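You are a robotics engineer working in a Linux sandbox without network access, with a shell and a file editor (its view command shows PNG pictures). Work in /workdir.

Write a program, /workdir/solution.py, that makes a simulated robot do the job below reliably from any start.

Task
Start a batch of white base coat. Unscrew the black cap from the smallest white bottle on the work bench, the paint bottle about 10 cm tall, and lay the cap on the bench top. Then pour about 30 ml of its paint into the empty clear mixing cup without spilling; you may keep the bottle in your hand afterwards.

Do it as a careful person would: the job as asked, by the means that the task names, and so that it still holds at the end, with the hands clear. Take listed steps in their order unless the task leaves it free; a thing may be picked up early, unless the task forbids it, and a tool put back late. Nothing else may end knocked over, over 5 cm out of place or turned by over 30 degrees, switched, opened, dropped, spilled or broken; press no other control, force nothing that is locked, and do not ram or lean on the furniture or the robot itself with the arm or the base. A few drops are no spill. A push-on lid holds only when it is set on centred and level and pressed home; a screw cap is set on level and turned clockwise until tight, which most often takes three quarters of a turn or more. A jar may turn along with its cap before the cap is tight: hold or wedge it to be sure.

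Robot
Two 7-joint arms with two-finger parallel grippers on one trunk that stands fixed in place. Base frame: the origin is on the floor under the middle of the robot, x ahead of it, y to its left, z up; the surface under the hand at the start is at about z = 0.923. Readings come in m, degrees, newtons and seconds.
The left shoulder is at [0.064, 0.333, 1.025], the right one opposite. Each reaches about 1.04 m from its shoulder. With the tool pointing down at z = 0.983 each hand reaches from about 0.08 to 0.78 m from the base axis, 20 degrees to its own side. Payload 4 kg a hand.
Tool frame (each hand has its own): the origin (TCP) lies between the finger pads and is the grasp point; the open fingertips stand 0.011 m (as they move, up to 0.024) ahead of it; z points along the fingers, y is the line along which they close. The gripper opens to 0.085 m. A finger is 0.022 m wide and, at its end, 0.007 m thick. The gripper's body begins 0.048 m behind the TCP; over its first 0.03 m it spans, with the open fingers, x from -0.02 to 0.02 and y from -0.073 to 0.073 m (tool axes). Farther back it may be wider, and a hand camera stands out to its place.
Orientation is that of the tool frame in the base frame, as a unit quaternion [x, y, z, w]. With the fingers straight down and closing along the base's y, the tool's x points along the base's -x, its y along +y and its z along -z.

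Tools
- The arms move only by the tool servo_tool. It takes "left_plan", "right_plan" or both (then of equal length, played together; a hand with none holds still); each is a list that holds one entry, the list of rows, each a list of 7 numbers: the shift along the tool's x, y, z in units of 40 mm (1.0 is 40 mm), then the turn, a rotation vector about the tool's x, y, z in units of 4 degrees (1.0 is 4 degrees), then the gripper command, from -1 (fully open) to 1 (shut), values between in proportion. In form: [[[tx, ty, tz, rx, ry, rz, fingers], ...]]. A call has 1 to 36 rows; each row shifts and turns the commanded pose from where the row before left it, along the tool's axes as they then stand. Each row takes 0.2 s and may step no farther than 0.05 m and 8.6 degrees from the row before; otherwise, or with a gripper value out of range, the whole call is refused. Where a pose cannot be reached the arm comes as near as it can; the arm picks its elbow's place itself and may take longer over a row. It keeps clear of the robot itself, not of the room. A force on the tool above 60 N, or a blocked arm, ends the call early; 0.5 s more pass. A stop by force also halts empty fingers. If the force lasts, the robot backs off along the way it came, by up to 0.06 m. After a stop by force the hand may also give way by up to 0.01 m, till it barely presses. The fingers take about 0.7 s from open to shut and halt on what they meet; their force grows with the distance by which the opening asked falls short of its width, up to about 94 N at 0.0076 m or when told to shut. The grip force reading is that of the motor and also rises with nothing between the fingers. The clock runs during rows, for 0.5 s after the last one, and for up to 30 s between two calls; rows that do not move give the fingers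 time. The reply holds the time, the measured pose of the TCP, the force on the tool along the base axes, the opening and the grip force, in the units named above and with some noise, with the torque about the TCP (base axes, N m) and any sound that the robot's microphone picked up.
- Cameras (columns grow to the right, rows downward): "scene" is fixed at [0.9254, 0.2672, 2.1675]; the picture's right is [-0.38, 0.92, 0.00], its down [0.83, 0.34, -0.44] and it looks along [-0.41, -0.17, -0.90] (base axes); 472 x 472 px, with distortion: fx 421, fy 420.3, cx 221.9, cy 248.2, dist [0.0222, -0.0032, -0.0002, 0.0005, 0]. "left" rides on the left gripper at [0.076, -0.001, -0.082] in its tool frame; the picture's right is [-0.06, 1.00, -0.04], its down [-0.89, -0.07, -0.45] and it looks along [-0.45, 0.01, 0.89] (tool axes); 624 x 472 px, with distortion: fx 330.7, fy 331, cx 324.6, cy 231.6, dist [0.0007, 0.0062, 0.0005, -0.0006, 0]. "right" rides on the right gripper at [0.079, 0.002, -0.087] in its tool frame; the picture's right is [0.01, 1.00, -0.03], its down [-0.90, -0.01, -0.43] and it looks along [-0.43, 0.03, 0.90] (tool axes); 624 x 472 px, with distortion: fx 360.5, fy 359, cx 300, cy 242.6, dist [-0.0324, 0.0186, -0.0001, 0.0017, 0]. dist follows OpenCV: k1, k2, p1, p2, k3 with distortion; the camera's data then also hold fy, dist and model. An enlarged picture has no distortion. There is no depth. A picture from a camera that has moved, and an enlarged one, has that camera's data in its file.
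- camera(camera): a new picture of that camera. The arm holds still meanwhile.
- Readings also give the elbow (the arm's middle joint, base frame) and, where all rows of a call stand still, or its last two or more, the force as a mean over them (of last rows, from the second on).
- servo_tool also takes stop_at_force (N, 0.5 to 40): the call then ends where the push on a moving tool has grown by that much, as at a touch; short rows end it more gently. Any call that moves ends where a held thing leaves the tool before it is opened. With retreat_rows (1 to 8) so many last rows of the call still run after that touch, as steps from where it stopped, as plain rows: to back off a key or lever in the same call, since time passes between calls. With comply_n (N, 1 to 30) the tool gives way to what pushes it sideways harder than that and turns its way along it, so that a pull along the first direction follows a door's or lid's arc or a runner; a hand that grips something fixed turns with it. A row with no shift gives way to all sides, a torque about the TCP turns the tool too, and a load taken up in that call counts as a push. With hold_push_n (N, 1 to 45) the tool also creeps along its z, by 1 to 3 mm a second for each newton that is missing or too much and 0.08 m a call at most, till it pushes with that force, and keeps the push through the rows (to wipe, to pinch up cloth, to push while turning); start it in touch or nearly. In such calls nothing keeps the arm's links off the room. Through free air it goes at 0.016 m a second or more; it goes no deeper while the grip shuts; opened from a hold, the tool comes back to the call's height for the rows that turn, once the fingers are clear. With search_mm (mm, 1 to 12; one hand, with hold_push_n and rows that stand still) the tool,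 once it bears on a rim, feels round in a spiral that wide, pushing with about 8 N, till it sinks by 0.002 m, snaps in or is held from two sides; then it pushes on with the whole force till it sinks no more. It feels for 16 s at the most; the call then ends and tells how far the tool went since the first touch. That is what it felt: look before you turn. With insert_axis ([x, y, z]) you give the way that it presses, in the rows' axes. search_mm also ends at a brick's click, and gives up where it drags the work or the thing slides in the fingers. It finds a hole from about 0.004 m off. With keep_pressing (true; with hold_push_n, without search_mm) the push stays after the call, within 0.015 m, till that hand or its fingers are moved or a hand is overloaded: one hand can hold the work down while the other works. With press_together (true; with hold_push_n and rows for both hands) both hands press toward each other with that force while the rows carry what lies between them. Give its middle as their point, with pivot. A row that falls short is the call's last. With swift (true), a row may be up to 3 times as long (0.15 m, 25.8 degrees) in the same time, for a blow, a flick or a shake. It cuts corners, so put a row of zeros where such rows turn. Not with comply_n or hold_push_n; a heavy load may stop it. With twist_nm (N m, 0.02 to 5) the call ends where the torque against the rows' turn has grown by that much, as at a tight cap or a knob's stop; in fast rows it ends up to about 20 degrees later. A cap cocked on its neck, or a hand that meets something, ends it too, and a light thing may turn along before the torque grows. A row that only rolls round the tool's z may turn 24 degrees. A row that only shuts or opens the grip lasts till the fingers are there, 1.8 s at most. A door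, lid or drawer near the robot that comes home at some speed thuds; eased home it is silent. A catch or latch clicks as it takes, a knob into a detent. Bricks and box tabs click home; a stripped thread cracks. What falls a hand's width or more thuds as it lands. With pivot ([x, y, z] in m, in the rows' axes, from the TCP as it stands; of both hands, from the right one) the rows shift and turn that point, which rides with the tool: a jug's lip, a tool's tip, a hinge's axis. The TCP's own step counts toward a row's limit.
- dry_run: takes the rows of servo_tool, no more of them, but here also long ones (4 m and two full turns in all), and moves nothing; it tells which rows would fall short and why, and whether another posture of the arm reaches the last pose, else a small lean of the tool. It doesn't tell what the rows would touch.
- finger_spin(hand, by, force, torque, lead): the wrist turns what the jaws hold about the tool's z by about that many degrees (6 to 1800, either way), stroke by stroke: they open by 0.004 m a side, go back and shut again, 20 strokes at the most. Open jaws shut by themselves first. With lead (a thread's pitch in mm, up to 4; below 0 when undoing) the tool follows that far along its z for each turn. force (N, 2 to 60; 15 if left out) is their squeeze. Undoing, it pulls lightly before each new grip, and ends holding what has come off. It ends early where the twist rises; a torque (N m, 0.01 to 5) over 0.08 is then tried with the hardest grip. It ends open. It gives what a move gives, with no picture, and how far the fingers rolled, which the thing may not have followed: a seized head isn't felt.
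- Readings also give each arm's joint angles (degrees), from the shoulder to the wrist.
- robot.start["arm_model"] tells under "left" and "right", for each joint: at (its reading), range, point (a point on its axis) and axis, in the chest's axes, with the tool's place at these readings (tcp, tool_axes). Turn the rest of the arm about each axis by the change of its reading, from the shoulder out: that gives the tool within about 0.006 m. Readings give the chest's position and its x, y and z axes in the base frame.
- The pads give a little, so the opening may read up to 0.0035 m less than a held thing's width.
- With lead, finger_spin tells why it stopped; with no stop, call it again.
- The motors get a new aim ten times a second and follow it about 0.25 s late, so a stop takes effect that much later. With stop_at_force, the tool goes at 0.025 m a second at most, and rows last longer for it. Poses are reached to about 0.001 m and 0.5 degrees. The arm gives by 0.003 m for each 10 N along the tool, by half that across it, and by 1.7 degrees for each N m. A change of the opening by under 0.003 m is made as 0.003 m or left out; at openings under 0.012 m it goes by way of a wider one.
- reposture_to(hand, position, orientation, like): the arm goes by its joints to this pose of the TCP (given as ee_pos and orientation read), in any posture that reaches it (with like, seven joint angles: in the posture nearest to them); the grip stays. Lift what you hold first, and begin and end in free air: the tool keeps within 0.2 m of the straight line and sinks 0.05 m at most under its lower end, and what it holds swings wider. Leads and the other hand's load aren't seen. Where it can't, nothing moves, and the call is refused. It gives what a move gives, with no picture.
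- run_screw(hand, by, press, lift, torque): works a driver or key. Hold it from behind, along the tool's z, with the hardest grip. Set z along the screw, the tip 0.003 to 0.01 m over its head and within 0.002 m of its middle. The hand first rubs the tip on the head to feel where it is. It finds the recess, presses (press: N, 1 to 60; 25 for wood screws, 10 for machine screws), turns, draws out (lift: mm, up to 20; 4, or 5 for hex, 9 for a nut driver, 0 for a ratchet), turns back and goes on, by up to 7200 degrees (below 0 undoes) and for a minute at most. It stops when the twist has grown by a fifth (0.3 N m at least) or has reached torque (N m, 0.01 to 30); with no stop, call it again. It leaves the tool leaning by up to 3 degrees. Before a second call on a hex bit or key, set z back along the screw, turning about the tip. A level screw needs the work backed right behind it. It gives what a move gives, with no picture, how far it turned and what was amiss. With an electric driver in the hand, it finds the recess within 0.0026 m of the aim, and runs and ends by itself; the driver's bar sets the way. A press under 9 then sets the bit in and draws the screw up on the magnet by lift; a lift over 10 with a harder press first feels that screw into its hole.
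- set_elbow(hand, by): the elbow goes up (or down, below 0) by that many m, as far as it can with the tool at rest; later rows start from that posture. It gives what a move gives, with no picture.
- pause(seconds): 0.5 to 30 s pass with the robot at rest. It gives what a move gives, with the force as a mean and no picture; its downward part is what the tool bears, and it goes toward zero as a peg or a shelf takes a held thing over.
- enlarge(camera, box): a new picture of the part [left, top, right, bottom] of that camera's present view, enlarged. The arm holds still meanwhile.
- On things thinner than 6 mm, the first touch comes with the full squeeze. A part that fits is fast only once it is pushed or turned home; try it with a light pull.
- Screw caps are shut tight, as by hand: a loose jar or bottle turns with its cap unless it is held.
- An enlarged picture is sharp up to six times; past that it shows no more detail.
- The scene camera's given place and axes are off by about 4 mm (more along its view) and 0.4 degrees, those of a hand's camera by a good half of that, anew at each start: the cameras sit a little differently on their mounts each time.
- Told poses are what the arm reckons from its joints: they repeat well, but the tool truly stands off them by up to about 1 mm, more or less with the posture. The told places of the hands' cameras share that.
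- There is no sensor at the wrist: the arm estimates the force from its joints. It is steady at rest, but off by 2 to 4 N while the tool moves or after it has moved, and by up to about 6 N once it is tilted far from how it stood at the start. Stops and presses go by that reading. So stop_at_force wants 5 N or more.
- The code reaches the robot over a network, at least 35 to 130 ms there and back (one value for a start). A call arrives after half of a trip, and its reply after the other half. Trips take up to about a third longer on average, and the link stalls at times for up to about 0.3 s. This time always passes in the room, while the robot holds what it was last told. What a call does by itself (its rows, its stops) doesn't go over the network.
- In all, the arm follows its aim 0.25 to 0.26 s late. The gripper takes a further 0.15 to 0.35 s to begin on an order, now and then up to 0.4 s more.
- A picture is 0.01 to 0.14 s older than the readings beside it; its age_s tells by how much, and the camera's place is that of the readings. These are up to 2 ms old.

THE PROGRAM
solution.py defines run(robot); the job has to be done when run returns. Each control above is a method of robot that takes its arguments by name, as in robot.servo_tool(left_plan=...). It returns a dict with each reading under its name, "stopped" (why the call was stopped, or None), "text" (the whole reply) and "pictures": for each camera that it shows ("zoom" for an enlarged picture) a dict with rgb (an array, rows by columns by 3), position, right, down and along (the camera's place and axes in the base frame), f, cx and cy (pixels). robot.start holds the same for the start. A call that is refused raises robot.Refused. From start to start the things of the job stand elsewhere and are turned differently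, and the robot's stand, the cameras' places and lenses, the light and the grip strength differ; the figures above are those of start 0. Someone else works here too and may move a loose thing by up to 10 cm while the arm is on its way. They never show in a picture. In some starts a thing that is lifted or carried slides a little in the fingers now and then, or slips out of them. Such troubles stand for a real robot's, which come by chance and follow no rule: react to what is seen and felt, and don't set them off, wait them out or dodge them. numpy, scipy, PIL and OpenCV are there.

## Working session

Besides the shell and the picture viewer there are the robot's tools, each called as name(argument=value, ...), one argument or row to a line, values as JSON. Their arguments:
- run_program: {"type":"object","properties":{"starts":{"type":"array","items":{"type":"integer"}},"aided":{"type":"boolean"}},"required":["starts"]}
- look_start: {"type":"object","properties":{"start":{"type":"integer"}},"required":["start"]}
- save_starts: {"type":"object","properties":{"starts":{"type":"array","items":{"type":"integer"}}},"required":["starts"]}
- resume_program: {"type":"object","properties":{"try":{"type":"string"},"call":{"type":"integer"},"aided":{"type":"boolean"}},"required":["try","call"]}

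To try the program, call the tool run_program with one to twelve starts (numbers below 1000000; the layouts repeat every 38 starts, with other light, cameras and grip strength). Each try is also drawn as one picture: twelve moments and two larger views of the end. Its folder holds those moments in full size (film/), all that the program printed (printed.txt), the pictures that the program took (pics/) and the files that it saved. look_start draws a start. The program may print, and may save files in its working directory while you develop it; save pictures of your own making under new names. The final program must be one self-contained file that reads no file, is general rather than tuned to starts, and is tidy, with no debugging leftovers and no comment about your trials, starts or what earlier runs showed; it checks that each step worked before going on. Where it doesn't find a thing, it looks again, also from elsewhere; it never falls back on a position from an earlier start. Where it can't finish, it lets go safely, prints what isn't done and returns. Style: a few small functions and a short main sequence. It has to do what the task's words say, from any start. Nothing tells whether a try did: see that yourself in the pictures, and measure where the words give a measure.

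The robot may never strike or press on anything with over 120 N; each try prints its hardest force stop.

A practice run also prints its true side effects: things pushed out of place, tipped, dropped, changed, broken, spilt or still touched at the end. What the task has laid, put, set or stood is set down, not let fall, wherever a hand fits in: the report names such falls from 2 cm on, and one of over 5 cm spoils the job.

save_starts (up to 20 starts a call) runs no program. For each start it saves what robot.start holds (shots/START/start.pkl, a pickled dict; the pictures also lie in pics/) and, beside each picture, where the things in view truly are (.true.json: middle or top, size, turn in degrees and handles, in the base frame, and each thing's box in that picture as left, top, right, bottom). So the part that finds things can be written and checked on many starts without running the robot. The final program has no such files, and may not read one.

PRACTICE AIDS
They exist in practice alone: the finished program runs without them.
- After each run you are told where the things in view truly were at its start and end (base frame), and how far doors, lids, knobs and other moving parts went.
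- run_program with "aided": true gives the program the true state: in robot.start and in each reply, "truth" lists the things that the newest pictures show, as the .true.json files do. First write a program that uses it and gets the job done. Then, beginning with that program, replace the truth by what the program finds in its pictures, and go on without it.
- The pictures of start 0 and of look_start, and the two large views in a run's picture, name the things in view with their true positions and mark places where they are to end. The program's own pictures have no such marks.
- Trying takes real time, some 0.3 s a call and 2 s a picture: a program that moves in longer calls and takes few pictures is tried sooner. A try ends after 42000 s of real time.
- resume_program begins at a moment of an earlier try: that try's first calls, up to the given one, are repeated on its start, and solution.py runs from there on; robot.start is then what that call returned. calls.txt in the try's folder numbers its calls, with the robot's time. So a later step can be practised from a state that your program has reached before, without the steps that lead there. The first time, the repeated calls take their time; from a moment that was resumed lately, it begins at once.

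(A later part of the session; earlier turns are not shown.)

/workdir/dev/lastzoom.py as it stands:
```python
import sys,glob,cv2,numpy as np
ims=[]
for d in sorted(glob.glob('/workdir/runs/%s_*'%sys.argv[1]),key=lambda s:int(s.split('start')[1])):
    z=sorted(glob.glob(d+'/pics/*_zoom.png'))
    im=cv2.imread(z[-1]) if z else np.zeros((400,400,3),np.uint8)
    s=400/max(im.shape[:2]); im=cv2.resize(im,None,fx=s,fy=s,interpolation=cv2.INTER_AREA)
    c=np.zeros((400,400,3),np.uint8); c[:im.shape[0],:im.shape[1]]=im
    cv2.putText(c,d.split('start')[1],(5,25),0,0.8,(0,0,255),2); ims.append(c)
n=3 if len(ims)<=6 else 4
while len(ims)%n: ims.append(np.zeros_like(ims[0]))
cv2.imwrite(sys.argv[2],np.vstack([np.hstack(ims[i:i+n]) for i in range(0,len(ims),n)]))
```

run_program(
  starts=[544798,520508,253939,464320,143277,607480,688359,972259,226192,737746,449919,564538],
)

```text
start 544798: the program ran to its end; ended at 259 s after 129 calls; force stops 0; side effects: none; picture: runs/054_start544798/film.png
truly, at the start (base frame, m): white paint bottle middle [0.639, 0.003, 0.966], turned -120.0 degrees; work bench top top [0.541, 0.088, 0.917], turned -91.0 degrees; mixing cup middle [0.293, -0.056, 0.958], turned -18.0 degrees; bottle cap middle [0.503, 0.116, 1.076], turned -148.0 degrees; gloss clear bottle middle [0.503, 0.116, 1.0], turned -148.0 degrees; bottle cap middle [0.517, 0.322, 1.113], turned -98.0 degrees; reducer bottle middle [0.517, 0.322, 1.019], turned -98.0 degrees; paper slip middle [0.495, -0.171, 0.92], its own corners [[0.468, -0.16, 0.919], [0.501, -0.2, 0.919], [0.523, -0.182, 0.919], [0.49, -0.142, 0.919]], 100% lying open; cup lid middle [0.495, -0.171, 0.92], turned -91.0 degrees; bottle cap middle [0.639, 0.003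, 1.009], turned -120.0 degrees; bottle cap middle [0.589, 0.357, 1.009], turned -52.0 degrees; nitrile glove middle [0.527, -0.328, 0.928]; candy paint bottle middle [0.589, 0.357, 0.966], turned -52.0 degrees; cotton swab middle [0.685, 0.207, 0.919], turned -72.0 degrees
truly, at the end (base frame, m): white paint bottle middle [0.286, -0.063, 1.25], turned -133.0 degrees; mixing cup middle [0.293, -0.056, 0.958], turned -18.0 degrees; gloss clear bottle middle [0.503, 0.116, 1.0], turned -148.0 degrees; bottle cap middle [0.421, 0.001, 0.926], turned -164.0 degrees; bottle cap middle [0.503, 0.116, 1.076], turned -148.0 degrees; reducer bottle middle [0.517, 0.322, 1.019], turned -98.0 degrees; bottle cap middle [0.517, 0.322, 1.113], turned -98.0 degrees; bottle cap middle [0.589, 0.357, 1.009], turned -52.0 degrees; candy paint bottle middle [0.589, 0.357, 0.966], turned -52.0 degrees; paper slip middle [0.495, -0.171, 0.92], its own corners [[0.468, -0.16, 0.919], [0.501, -0.2, 0.919], [0.523, -0.182, 0.919], [0.49, -0.142, 0.919]], 100% lying open; cup lid middle [0.495, -0.171, 0.92], turned -91.0 degrees; cotton swab middle [0.685, 0.207, 0.919], turned -72.0 degrees; sanding pad middle [0.548, 0.472, 0.919], turned -35.0 degrees
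Done: the cap lies on the bench and the cup holds 30 ml.

start 520508: the program ran to its end; ended at 237 s after 126 calls; force stops 0; side effects: none; picture: runs/054_start520508/film.png
truly, at the start (base frame, m): white paint bottle middle [0.62, -0.195, 0.959], turned 101.0 degrees; work bench top top [0.58, 0.08, 0.911], turned -91.0 degrees; mixing cup middle [0.387, 0.181, 0.952], turned 110.0 degrees; bottle cap middle [0.541, 0.101, 1.07], turned -46.0 degrees; gloss clear bottle middle [0.541, 0.101, 0.994], turned -46.0 degrees; bottle cap middle [0.559, 0.314, 1.107], turned -142.0 degrees; reducer bottle middle [0.559, 0.314, 1.012], turned -142.0 degrees; bottle cap middle [0.62, -0.195, 1.003], turned 101.0 degrees; paper slip middle [0.531, -0.179, 0.914], its own corners [[0.504, -0.167, 0.913], [0.536, -0.207, 0.913], [0.558, -0.19, 0.913], [0.526, -0.15, 0.913]], 100% lying open; cup lid middle [0.531, -0.178, 0.914], turned -91.0 degrees; nitrile glove middle [0.56, -0.336, 0.922]
truly, at the end (base frame, m): white paint bottle middle [0.381, 0.182, 1.243], turned 151.0 degrees; work bench top top [0.58, 0.08, 0.911], turned -91.0 degrees; mixing cup middle [0.387, 0.181, 0.952], turned 110.0 degrees; bottle cap middle [0.375, -0.093, 0.919], turned -22.0 degrees; gloss clear bottle middle [0.541, 0.101, 0.994], turned -46.0 degrees; bottle cap middle [0.541, 0.101, 1.07], turned -46.0 degrees; paper slip middle [0.531, -0.179, 0.914], its own corners [[0.504, -0.167, 0.913], [0.536, -0.207, 0.913], [0.558, -0.19, 0.913], [0.526, -0.15, 0.913]], 100% lying open; cup lid middle [0.531, -0.178, 0.914], turned -91.0 degrees; bottle cap middle [0.559, 0.314, 1.107], turned -142.0 degrees; reducer bottle middle [0.559, 0.314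, 1.012], turned -142.0 degrees; nitrile glove middle [0.56, -0.336, 0.922]; bottle cap middle [0.646, 0.365, 1.003], turned -163.0 degrees; candy paint bottle middle [0.646, 0.365, 0.959], turned -163.0 degrees; sanding pad middle [0.538, 0.431, 0.913], turned -65.0 degrees
Done: the cap lies on the bench and the cup holds 29 ml.

start 253939: the program ran to its end; ended at 237 s after 126 calls; force stops 0; side effects: none; picture: runs/054_start253939/film.png
truly, at the start (base frame, m): white paint bottle middle [0.409, -0.04, 0.973], turned 138.0 degrees; work bench top top [0.583, 0.146, 0.925], turned -91.0 degrees; mixing cup middle [0.737, 0.127, 0.966], turned -20.0 degrees; bottle cap middle [0.409, -0.04, 1.017], turned 138.0 degrees; bottle cap middle [0.562, 0.163, 1.084], turned -41.0 degrees; gloss clear bottle middle [0.562, 0.163, 1.008], turned -41.0 degrees; bottle cap middle [0.555, 0.389, 1.121], turned -65.0 degrees; paper slip middle [0.533, -0.112, 0.928], its own corners [[0.506, -0.101, 0.927], [0.538, -0.141, 0.927], [0.56, -0.124, 0.927], [0.528, -0.083, 0.927]], 100% lying open; cup lid middle [0.533, -0.112, 0.928], turned -91.0 degrees; reducer bottle middle [0.555, 0.389, 1.026], turned -65.0 degrees; nitrile glove middle [0.562, -0.27, 0.936]; bottle cap middle [0.647, 0.422, 1.017], turned -53.0 degrees
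truly, at the end (base frame, m): white paint bottle middle [0.742, 0.133, 1.257], turned 173.0 degrees; work bench top top [0.583, 0.146, 0.925], turned -91.0 degrees; mixing cup middle [0.737, 0.127, 0.966], turned -20.0 degrees; paper slip middle [0.533, -0.112, 0.928], its own corners [[0.506, -0.101, 0.927], [0.538, -0.141, 0.927], [0.56, -0.124, 0.927], [0.528, -0.083, 0.927]], 100% lying open; cup lid middle [0.533, -0.112, 0.928], turned -91.0 degrees; bottle cap middle [0.562, 0.163, 1.084], turned -41.0 degrees; nitrile glove middle [0.757, -0.258, 0.936]; gloss clear bottle middle [0.562, 0.163, 1.008], turned -41.0 degrees; nitrile glove middle [0.562, -0.27, 0.936]; bottle cap middle [0.555, 0.389, 1.121], turned -65.0 degrees; bottle cap middle [0.378, 0.042, 0.933], turned 3.0 degrees; cotton swab middle [0.779, 0.333, 0.926], turned -57.0 degrees; bottle cap middle [0.647, 0.422, 1.017], turned -53.0 degrees; reducer bottle middle [0.555, 0.389, 1.026], turned -65.0 degrees; masking film roll middle [0.799, -0.415, 0.934], turned -23.0 degrees; candy paint bottle middle [0.647, 0.422, 0.973], turned -53.0 degrees
Done: the cap lies on the bench and the cup holds 30 ml.

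start 464320: the program ran to its end; ended at 235 s after 130 calls; force stops 0; side effects: none; picture: runs/054_start464320/film.png
truly, at the start (base frame, m): white paint bottle middle [0.771, -0.103, 0.959], turned 130.0 degrees; work bench top top [0.552, 0.135, 0.911], turned -92.0 degrees; mixing cup middle [0.3, -0.078, 0.952], turned 78.0 degrees; bottle cap middle [0.503, 0.158, 1.07], turned -88.0 degrees; gloss clear bottle middle [0.503, 0.158, 0.994], turned -88.0 degrees; bottle cap middle [0.519, 0.36, 1.107], turned -34.0 degrees; paper slip middle [0.499, -0.123, 0.914], its own corners [[0.472, -0.111, 0.913], [0.504, -0.152, 0.913], [0.526, -0.135, 0.913], [0.494, -0.094, 0.913]], 100% lying open; cup lid middle [0.499, -0.123, 0.914], turned -92.0 degrees; nitrile glove middle [0.526, -0.281, 0.922]; reducer bottle middle [0.519, 0.36, 1.012], turned -34.0 degrees
truly, at the end (base frame, m): white paint bottle middle [0.295, -0.069, 1.245], turned 147.0 degrees; work bench top top [0.552, 0.135, 0.911], turned -92.0 degrees; mixing cup middle [0.3, -0.078, 0.952], turned 78.0 degrees; nitrile glove middle [0.526, -0.281, 0.922]; paper slip middle [0.499, -0.123, 0.914], its own corners [[0.472, -0.111, 0.913], [0.504, -0.152, 0.913], [0.526, -0.135, 0.913], [0.494, -0.094, 0.913]], 100% lying open; cup lid middle [0.499, -0.123, 0.914], turned -92.0 degrees; bottle cap middle [0.481, -0.02, 0.919], turned -44.0 degrees; bottle cap middle [0.503, 0.158, 1.07], turned -88.0 degrees; tracing pad middle [0.492, -0.552, 0.945], turned -83.0 degrees; plastic bag middle [0.264, -0.622, 0.945]; sketch pad middle [0.499, -0.563, 0.956], turned -85.0 degrees; wrapped panel pack middle [0.49, -0.552, 0.927], turned -86.0 degrees; gloss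 clear bottle middle [0.503, 0.158, 0.994], turned -88.0 degrees; stir stick middle [0.586, -0.568, 0.965], turned -95.0 degrees; nitrile glove middle [0.721, -0.271, 0.922]
Done: the cap lies on the bench and the cup holds 30 ml.

start 143277: the program ran to its end; ended at 286 s after 156 calls; force stops 0; side effects: none; picture: runs/054_start143277/film.png
truly, at the start (base frame, m): white paint bottle middle [0.366, -0.123, 0.978], turned -50.0 degrees; work bench top top [0.586, 0.112, 0.93], turned -91.0 degrees; mixing cup middle [0.361, -0.028, 0.971], turned -29.0 degrees; bottle cap middle [0.366, -0.123, 1.022], turned -50.0 degrees; bottle cap middle [0.55, 0.142, 1.089], turned -149.0 degrees; gloss clear bottle middle [0.55, 0.142, 1.013], turned -149.0 degrees; bottle cap middle [0.556, 0.355, 1.126], turned -123.0 degrees; paper slip middle [0.537, -0.146, 0.933], its own corners [[0.51, -0.135, 0.932], [0.543, -0.175, 0.932], [0.565, -0.157, 0.932], [0.532, -0.117, 0.932]], 100% lying open; cup lid middle [0.537, -0.146, 0.933], turned -91.0 degrees; nitrile glove middle [0.567, -0.304, 0.941]; reducer bottle middle [0.556, 0.355, 1.031], turned -123.0 degrees
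truly, at the end (base frame, m): white paint bottle middle [0.331, 0.015, 1.264], turned -93.0 degrees; work bench top top [0.586, 0.112, 0.93], turned -91.0 degrees; mixing cup middle [0.326, 0.008, 0.971], turned -32.0 degrees; paper slip middle [0.537, -0.146, 0.933], its own corners [[0.51, -0.135, 0.932], [0.543, -0.175, 0.932], [0.565, -0.157, 0.932], [0.532, -0.117, 0.932]], 100% lying open; cup lid middle [0.537, -0.146, 0.933], turned -91.0 degrees; bottle cap middle [0.42, 0.059, 0.938], turned 160.0 degrees; nitrile glove middle [0.567, -0.304, 0.941]; bottle cap middle [0.55, 0.142, 1.089], turned -149.0 degrees; gloss clear bottle middle [0.55, 0.142, 1.013], turned -149.0 degrees; bottle cap middle [0.556, 0.355, 1.126], turned -123.0 degrees; tracing pad middle [0.538, -0.575, 0.964], turned -82.0 degrees
Looking again: the cup is no longer where it was seen.
Done: the cap lies on the bench and the cup holds 29 ml.

start 607480: the program ran to its end; ended at 251 s after 129 calls; force stops 0; side effects: none; picture: runs/054_start607480/film.png
truly, at the start (base frame, m): white paint bottle middle [0.702, -0.013, 0.966], turned 33.0 degrees; work bench top top [0.908, 0.068, 0.918], turned -97.0 degrees; mixing cup middle [0.614, 0.048, 0.959], turned -34.0 degrees; bottle cap middle [0.702, -0.013, 1.01], turned 33.0 degrees
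truly, at the end (base frame, m): white paint bottle middle [0.612, 0.038, 1.243], turned -18.0 degrees; work bench top top [0.908, 0.068, 0.918], turned -97.0 degrees; mixing cup middle [0.614, 0.048, 0.959], turned -34.0 degrees; bottle cap middle [0.634, 0.171, 0.926], turned -9.0 degrees; bottle cap middle [0.865, 0.093, 1.077], turned -153.0 degrees; gloss clear bottle middle [0.865, 0.093, 1.001], turned -153.0 degrees; reducer bottle middle [0.89, 0.301, 1.019], turned -148.0 degrees; bottle cap middle [0.89, 0.301, 1.114], turned -148.0 degrees; paper slip middle [0.836, -0.184, 0.921], its own corners [[0.81, -0.171, 0.92], [0.838, -0.214, 0.92], [0.862, -0.198, 0.92], [0.833, -0.155, 0.92]], 100% lying open; cup lid middle [0.836, -0.184, 0.921], turned -97.0 degrees
Done: the cap lies on the bench and the cup holds 33 ml.

start 688359: the program ran to its end; ended at 280 s after 158 calls; force stops 0; side effects: none; picture: runs/054_start688359/film.png
truly, at the start (base frame, m): white paint bottle middle [0.686, -0.18, 0.978], turned -157.0 degrees; work bench top top [0.576, 0.067, 0.93], turned -95.0 degrees; mixing cup middle [0.346, -0.121, 0.971], turned 54.0 degrees; bottle cap middle [0.549, 0.094, 1.089], turned -92.0 degrees; gloss clear bottle middle [0.549, 0.094, 1.013], turned -92.0 degrees; bottle cap middle [0.575, 0.303, 1.126], turned -102.0 degrees; nitrile glove middle [0.53, -0.347, 0.941]; paper slip middle [0.511, -0.188, 0.933], its own corners [[0.484, -0.175, 0.932], [0.514, -0.217, 0.932], [0.537, -0.201, 0.932], [0.507, -0.158, 0.932]], 100% lying open; cup lid middle [0.511, -0.188, 0.933], turned -95.0 degrees; reducer bottle middle [0.575, 0.303, 1.031], turned -102.0 degrees; bottle cap middle [0.686, -0.18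, 1.022], turned -157.0 degrees; bottle cap middle [0.641, 0.344, 1.022], turned -82.0 degrees; sketch pad middle [0.488, -0.633, 0.976], turned -89.0 degrees; tracing pad middle [0.48, -0.633, 0.966], turned -90.0 degrees; wrapped panel pack middle [0.481, -0.615, 0.946], turned -89.0 degrees
truly, at the end (base frame, m): white paint bottle middle [0.406, -0.126, 1.243], turned -110.0 degrees; work bench top top [0.576, 0.067, 0.93], turned -95.0 degrees; mixing cup middle [0.406, -0.143, 0.971], turned 56.0 degrees; nitrile glove middle [0.53, -0.347, 0.941]; paper slip middle [0.511, -0.188, 0.933], its own corners [[0.484, -0.175, 0.932], [0.514, -0.217, 0.932], [0.537, -0.201, 0.932], [0.507, -0.158, 0.932]], 100% lying open; cup lid middle [0.511, -0.188, 0.933], turned -95.0 degrees; bottle cap middle [0.549, 0.094, 1.089], turned -92.0 degrees; bottle cap middle [0.399, -0.02, 0.938], turned 82.0 degrees; tracing pad middle [0.48, -0.633, 0.966], turned -90.0 degrees; wrapped panel pack middle [0.481, -0.615, 0.946], turned -89.0 degrees; sketch pad middle [0.488, -0.633, 0.976], turned -89.0 degrees; gloss clear bottle middle [0.549, 0.094, 1.013], turned -92.0 degrees; plastic bag middle [0.252, -0.675, 0.964]; nitrile glove middle [0.726, -0.346, 0.941]; stir stick middle [0.576, -0.645, 0.984], turned -99.0 degrees
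Looking again: the cup is no longer where it was seen.
Done: the cap lies on the bench and the cup holds 29 ml.

start 972259: the program ran to its end; ended at 248 s after 129 calls; force stops 0; side effects: none; picture: runs/054_start972259/film.png
truly, at the start (base frame, m): white paint bottle middle [0.565, 0.054, 0.966], turned 91.0 degrees; work bench top top [0.765, -0.195, 0.917], turned 93.0 degrees; mixing cup middle [0.597, -0.061, 0.958], turned 23.0 degrees; bottle cap middle [0.565, 0.054, 1.009], turned 91.0 degrees; nitrile glove middle [0.558, 0.193, 0.929]; masking film roll middle [0.503, 0.346, 0.925], turned 161.0 degrees; cotton swab middle [0.56, -0.389, 0.919], turned 166.0 degrees
truly, at the end (base frame, m): white paint bottle middle [0.591, -0.074, 1.249], turned 11.0 degrees; work bench top top [0.765, -0.195, 0.917], turned 93.0 degrees; mixing cup middle [0.597, -0.061, 0.958], turned 23.0 degrees; nitrile glove middle [0.558, 0.193, 0.929]; bottle cap middle [0.461, 0.06, 0.926], turned 35.0 degrees; nitrile glove middle [0.752, 0.221, 0.928]; masking film roll middle [0.503, 0.346, 0.925], turned 161.0 degrees; paper slip middle [0.793, 0.066, 0.92], its own corners [[0.821, 0.057, 0.919], [0.786, 0.095, 0.919], [0.765, 0.076, 0.919], [0.801, 0.038, 0.919]], 100% lying open; cup lid middle [0.793, 0.066, 0.92], turned 93.0 degrees; bottle cap middle [0.814, -0.207, 1.076], turned 73.0 degrees; gloss clear bottle middle [0.814, -0.207, 1.0], turned 73.0 degrees; stir stick middle [0.665, 0.501, 0.972], turned 90.0 degrees; bottle cap middle [0.796, -0.425, 1.113], turned 149.0 degrees; tracing pad middle [0.76, 0.494, 0.952], turned 102.0 degrees; sketch pad middle [0.753, 0.504, 0.963], turned 100.0 degrees; cotton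 swab middle [0.56, -0.389, 0.919], turned 166.0 degrees
Done: the cap lies on the bench and the cup holds 30 ml.

start 226192: the program ran to its end; ended at 239 s after 125 calls; force stops 0; side effects: none; picture: runs/054_start226192/film.png
truly, at the start (base frame, m): white paint bottle middle [0.389, 0.105, 0.969], turned -46.0 degrees; work bench top top [0.546, -0.057, 0.92], turned 96.0 degrees; mixing cup middle [0.716, -0.092, 0.961], turned -94.0 degrees; bottle cap middle [0.389, 0.105, 1.012], turned -46.0 degrees; bottle cap middle [0.575, -0.072, 1.079], turned 112.0 degrees; nitrile glove middle [0.318, 0.319, 0.932]; bottle cap middle [0.601, -0.296, 1.116], turned 153.0 degrees; gloss clear bottle middle [0.575, -0.072, 1.003], turned 112.0 degrees; cotton swab middle [0.396, -0.266, 0.922], turned 156.0 degrees; bottle cap middle [0.523, -0.332, 1.012], turned 94.0 degrees; reducer bottle middle [0.601, -0.296, 1.022], turned 153.0 degrees; nitrile glove middle [0.51, 0.358, 0.931]; paper slip middle [0.56, 0.206, 0.923], its own corners [[0.588, 0.198, 0.922], [0.551, 0.234, 0.922], [0.531, 0.214, 0.922], [0.569, 0.178, 0.922]], 100% lying open; cup lid middle [0.56, 0.206, 0.923], turned 96.0 degrees; candy paint bottle middle [0.523, -0.332, 0.969], turned 94.0 degrees; masking film roll middle [0.255, 0.469, 0.93], turned 164.0 degrees
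truly, at the end (base frame, m): white paint bottle middle [0.721, -0.1, 1.253], turned -65.0 degrees; work bench top top [0.546, -0.057, 0.92], turned 96.0 degrees; mixing cup middle [0.716, -0.092, 0.961], turned -94.0 degrees; paper slip middle [0.56, 0.206, 0.923], its own corners [[0.588, 0.198, 0.922], [0.551, 0.234, 0.922], [0.531, 0.214, 0.922], [0.569, 0.178, 0.922]], 100% lying open; cup lid middle [0.56, 0.206, 0.923], turned 96.0 degrees; gloss clear bottle middle [0.575, -0.072, 1.003], turned 112.0 degrees; bottle cap middle [0.575, -0.072, 1.079], turned 112.0 degrees; bottle cap middle [0.601, -0.296, 1.116], turned 153.0 degrees; bottle cap middle [0.374, 0.012, 0.929], turned -83.0 degrees; reducer bottle middle [0.601, -0.296, 1.022], turned 153.0 degrees; nitrile glove middle [0.51, 0.358, 0.931]; bottle cap middle [0.523, -0.332, 1.012], turned 94.0 degrees; candy paint bottle middle [0.523, -0.332, 0.969], turned 94.0 degrees; nitrile glove middle [0.318, 0.319, 0.932]
truly, parts that move: right glasses arm turns from 84 (shut) to 0 (open) degrees: -0 at the start, -0 to -0 on the way, -0 at the end
Done: the cap lies on the bench and the cup holds 29 ml.

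start 737746: the program ran to its end; ended at 238 s after 128 calls; force stops 0; side effects: none; picture: runs/054_start737746/film.png
truly, at the start (base frame, m): white paint bottle middle [0.484, 0.157, 0.96], turned -4.0 degrees; work bench top top [0.595, -0.103, 0.912], turned 96.0 degrees; mixing cup middle [0.78, -0.119, 0.953], turned -142.0 degrees; bottle cap middle [0.484, 0.157, 1.004], turned -4.0 degrees; nitrile glove middle [0.368, 0.273, 0.923]; bottle cap middle [0.632, -0.131, 1.071], turned 144.0 degrees; gloss clear bottle middle [0.632, -0.131, 0.995], turned 144.0 degrees; masking film roll middle [0.305, 0.422, 0.92], turned 164.0 degrees; cotton swab middle [0.452, -0.301, 0.914], turned 115.0 degrees; nitrile glove middle [0.559, 0.312, 0.923]; bottle cap middle [0.656, -0.342, 1.108], turned 95.0 degrees; paper slip middle [0.609, 0.159, 0.915], its own corners [[0.638, 0.152, 0.914], [0.6, 0.187, 0.914], [0.581, 0.167, 0.914], [0.618, 0.131, 0.914]], 100% lying open; cup lid middle [0.609, 0.159, 0.915], turned 96.0 degrees; bottle cap middle [0.582, -0.397, 1.004], turned 136.0 degrees; reducer bottle middle [0.656, -0.342, 1.013], turned 95.0 degrees
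truly, at the end (base frame, m): white paint bottle middle [0.788, -0.109, 1.244], turned 0.0 degrees; work bench top top [0.595, -0.103, 0.912], turned 96.0 degrees; mixing cup middle [0.78, -0.119, 0.953], turned -142.0 degrees; bottle cap middle [0.656, -0.342, 1.108], turned 95.0 degrees; bottle cap middle [0.582, -0.397, 1.004], turned 136.0 degrees; reducer bottle middle [0.656, -0.342, 1.013], turned 95.0 degrees; candy paint bottle middle [0.582, -0.397, 0.96], turned 136.0 degrees; bottle cap middle [0.632, -0.131, 1.071], turned 144.0 degrees; cotton swab middle [0.452, -0.301, 0.914], turned 115.0 degrees; gloss clear bottle middle [0.632, -0.131, 0.995], turned 144.0 degrees; sanding pad middle [0.632, -0.469, 0.914], turned -169.0 degrees; paper towel middle [0.424, -0.494, 0.923], its own corners [[0.531, -0.535, 0.919], [0.479, -0.403, 0.916], [0.316, -0.448, 0.912], [0.373, -0.589, 0.912]], 82% lying open; right glasses arm middle [0.433, -0.593, 0.918], turned to -0.0 degrees (shut 84.0, open 0.0); reading glasses middle [0.452, -0.68, 0.926], turned 54.0 degrees; light towel middle [0.697, -0.689, 0.919], its own corners [[0.863, -0.749, 0.914], [0.7, -0.544, 0.914], [0.518, -0.637, 0.914], [0.665, -0.841, 0.924]], 52% lying open; paper slip middle [0.609, 0.159, 0.915], its own corners [[0.638, 0.152, 0.914], [0.6, 0.187, 0.914], [0.581, 0.167, 0.914], [0.618, 0.131, 0.914]], 100% lying open
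truly, parts that move: right glasses arm turns from 84 (shut) to 0 (open) degrees: -0 at the start, -0 to -0 on the way, -0 at the end
Done: the cap lies on the bench and the cup holds 30 ml.

start 449919: the program ran to its end; ended at 261 s after 132 calls; force stops 0; side effects: none; picture: runs/054_start449919/film.png
truly, at the start (base frame, m): white paint bottle middle [0.538, 0.204, 0.968], turned 108.0 degrees; work bench top top [0.615, -0.034, 0.92], turned 94.0 degrees; mixing cup middle [0.579, -0.187, 0.961], turned -38.0 degrees; bottle cap middle [0.538, 0.204, 1.012], turned 108.0 degrees; nitrile glove middle [0.401, 0.351, 0.931]; cotton swab middle [0.412, -0.207, 0.922], turned -145.0 degrees; bottle cap middle [0.653, -0.059, 1.079], turned 88.0 degrees; bottle cap middle [0.657, -0.247, 1.116], turned 61.0 degrees; masking film roll middle [0.343, 0.503, 0.928], turned 162.0 degrees; bottle cap middle [0.58, -0.324, 1.012], turned 53.0 degrees; gloss clear bottle middle [0.653, -0.059, 1.003], turned 88.0 degrees; nitrile glove middle [0.594, 0.382, 0.931]; reducer bottle middle [0.657, -0.247, 1.021], turned 61.0 degrees; candy paint bottle middle [0.58, -0.324, 0.968], turned 53.0 degrees; paper slip middle [0.638, 0.228, 0.923], its own corners [[0.666, 0.22, 0.922], [0.63, 0.257, 0.922], [0.61, 0.237, 0.922], [0.646, 0.2, 0.922]], 100% lying open; cup lid middle [0.638, 0.228, 0.923], turned 94.0 degrees
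truly, at the end (base frame, m): white paint bottle middle [0.572, -0.193, 1.256], turned 27.0 degrees; work bench top top [0.615, -0.034, 0.92], turned 94.0 degrees; mixing cup middle [0.579, -0.187, 0.961], turned -38.0 degrees; gloss clear bottle middle [0.653, -0.059, 1.003], turned 88.0 degrees; bottle cap middle [0.653, -0.059, 1.079], turned 88.0 degrees; bottle cap middle [0.657, -0.247, 1.116], turned 61.0 degrees; bottle cap middle [0.419, 0.119, 0.928], turned 50.0 degrees; reducer bottle middle [0.657, -0.247, 1.021], turned 61.0 degrees; bottle cap middle [0.58, -0.324, 1.012], turned 53.0 degrees; paper slip middle [0.638, 0.228, 0.923], its own corners [[0.666, 0.22, 0.922], [0.63, 0.257, 0.922], [0.61, 0.237, 0.922], [0.646, 0.2, 0.922]], 100% lying open; cup lid middle [0.638, 0.228, 0.923], turned 94.0 degrees; cotton swab middle [0.412, -0.207, 0.922], turned -145.0 degrees; candy paint bottle middle [0.58, -0.324, 0.968], turned 53.0 degrees; sanding pad middle [0.692, -0.363, 0.922], turned 98.0 degrees; nitrile glove middle [0.594, 0.382, 0.931]; paper towel middle [0.43, -0.417, 0.936], its own corners [[0.534, -0.461, 0.926], [0.485, -0.328, 0.923], [0.323, -0.377, 0.92], [0.384, -0.503, 0.931]], 77% lying open
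truly, parts that move: right glasses arm turns from 84 (shut) to 0 (open) degrees: 0 at the start, 0 to 0 on the way, 0 at the end
Done: the cap lies on the bench and the cup holds 30 ml.

start 564538: the program ran to its end; ended at 255 s after 132 calls; force stops 0; side effects: none; picture: runs/054_start564538/film.png
truly, at the start (base frame, m): white paint bottle middle [0.402, -0.209, 0.96], turned 111.0 degrees; work bench top top [0.603, 0.113, 0.912], turned -94.0 degrees; mixing cup middle [0.676, 0.098, 0.953], turned -124.0 degrees; bottle cap middle [0.576, 0.146, 1.071], turned -81.0 degrees; bottle cap middle [0.402, -0.209, 1.004], turned 111.0 degrees; gloss clear bottle middle [0.576, 0.146, 0.995], turned -81.0 degrees; bottle cap middle [0.573, 0.346, 1.108], turned -46.0 degrees; paper slip middle [0.544, -0.144, 0.915], its own corners [[0.517, -0.131, 0.914], [0.548, -0.173, 0.914], [0.571, -0.156, 0.914], [0.54, -0.114, 0.914]], 100% lying open; cup lid middle [0.544, -0.144, 0.915], turned -94.0 degrees; reducer bottle middle [0.573, 0.346, 1.013], turned -46.0 degrees; nitrile glove middle [0.567, -0.302, 0.923]
truly, at the end (base frame, m): white paint bottle middle [0.685, 0.092, 1.246], turned 110.0 degrees; work bench top top [0.603, 0.113, 0.912], turned -94.0 degrees; mixing cup middle [0.676, 0.098, 0.953], turned -124.0 degrees; bottle cap middle [0.663, 0.381, 1.004], turned -165.0 degrees; bottle cap middle [0.573, 0.346, 1.108], turned -46.0 degrees; candy paint bottle middle [0.663, 0.381, 0.96], turned -165.0 degrees; reducer bottle middle [0.573, 0.346, 1.013], turned -46.0 degrees; bottle cap middle [0.576, 0.146, 1.071], turned -81.0 degrees; sanding pad middle [0.62, 0.474, 0.914], turned -27.0 degrees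; paper towel middle [0.84, 0.468, 0.923], its own corners [[0.741, 0.527, 0.919], [0.77, 0.388, 0.916], [0.938, 0.404, 0.912], [0.906, 0.553, 0.912]], 82% lying open; gloss clear bottle middle [0.576, 0.146, 0.995], turned -81.0 degrees; right glasses arm middle [0.848, 0.566, 0.918], turned to -0.0 degrees (shut 84.0, open 0.0); cotton swab middle [0.839, 0.189, 0.914], turned 7.0 degrees; reading glasses middle [0.844, 0.657, 0.927], turned -136.0 degrees; light towel middle [0.605, 0.707, 0.919], its own corners [[0.452, 0.795, 0.914], [0.577, 0.565, 0.914], [0.772, 0.625, 0.914], [0.662, 0.852, 0.924]], 52% lying open; left glasses arm middle [0.934, 0.651, 0.918], turned to -0.0 degrees (shut 86.0, open 0.0)
truly, parts that move: right glasses arm turns from 84 (shut) to 0 (open) degrees: -0 at the start, -0 to -0 on the way, -0 at the end; left glasses arm turns from 86 (shut) to 0 (open) degrees: -0 at the start, -0 to -0 on the way, -0 at the end
Done: the cap lies on the bench and the cup holds 29 ml.
```

```bash
cd /workdir && cmp solution.py dev/final_052.py && echo same && grep -nE "open\(|truth|pickle|imwrite|log\(" solution.py; python3 dev/lastzoom.py 054 dev/z054.png && python3 - <<'E'
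import cv2,numpy as np
im=cv2.imread('/workdir/dev/z054.png'); cv2.imwrite('/workdir/dev/z054b.png',np.vstack([im[i*400:i*400+302] for i in range(3)]))
E
```

```text
same
145:    return np.log(smoothed(picture, sigma).max(-1))
151:    return np.log(rgb[..., 2] / rgb[..., 0])
274:    bare = (np.ptp(np.log(rgb / bench), axis=-1) < 0.1) & (light > 0.6)
```

View /workdir/dev/z054b.png

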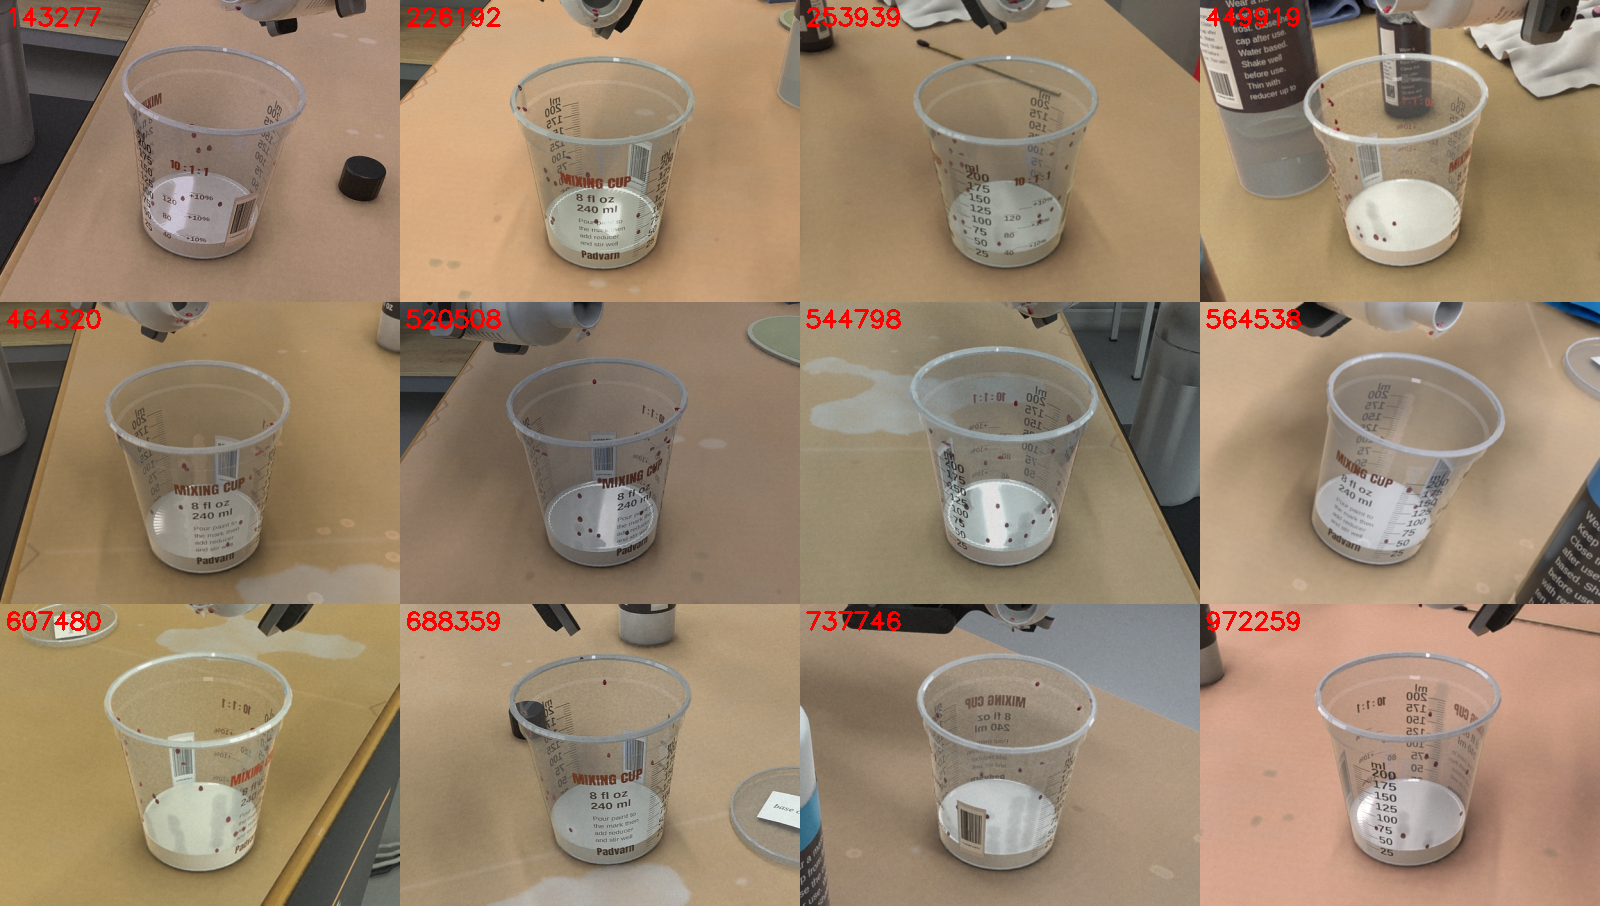

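```bash
cd /workdir && python3 - <<'E'
import cv2,numpy as np,glob
d='runs/054_start564538'
a=cv2.imread(sorted(glob.glob(d+'/film/*'))[-1]); a=cv2.resize(a,(int(a.shape[1]*472/a.shape[0]),472))
b=cv2.imread([x for x in sorted(glob.glob(d+'/pics/*.png')) if 'zoom' not in x][-2])
cv2.imwrite('dev/cap564538.png',np.hstack([a,cv2.resize(b,(624,472))]))
E
```

```text
(no output)
```

View /workdir/dev/cap564538.png

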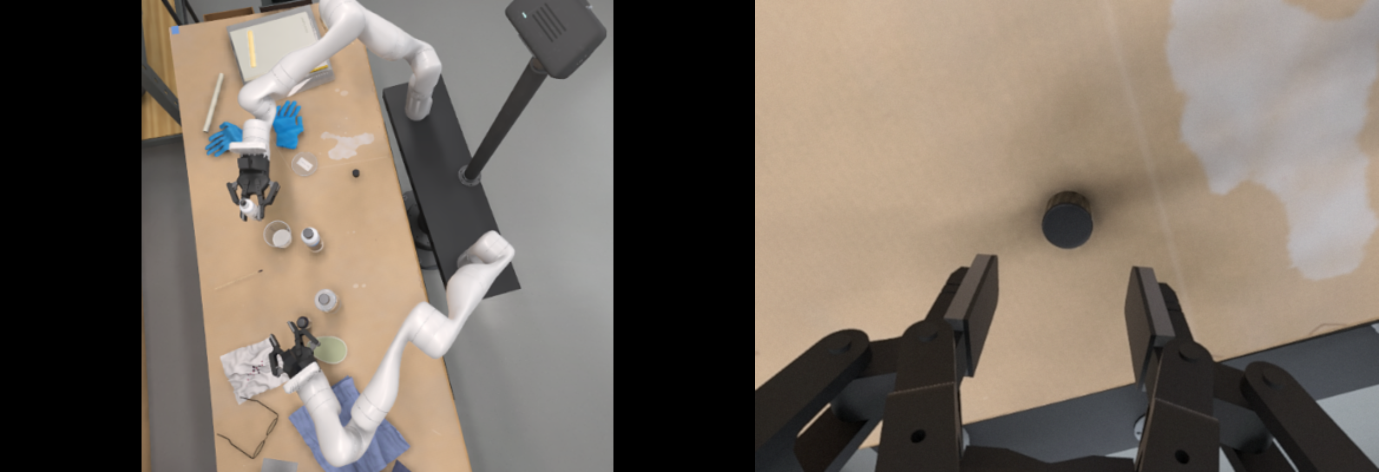

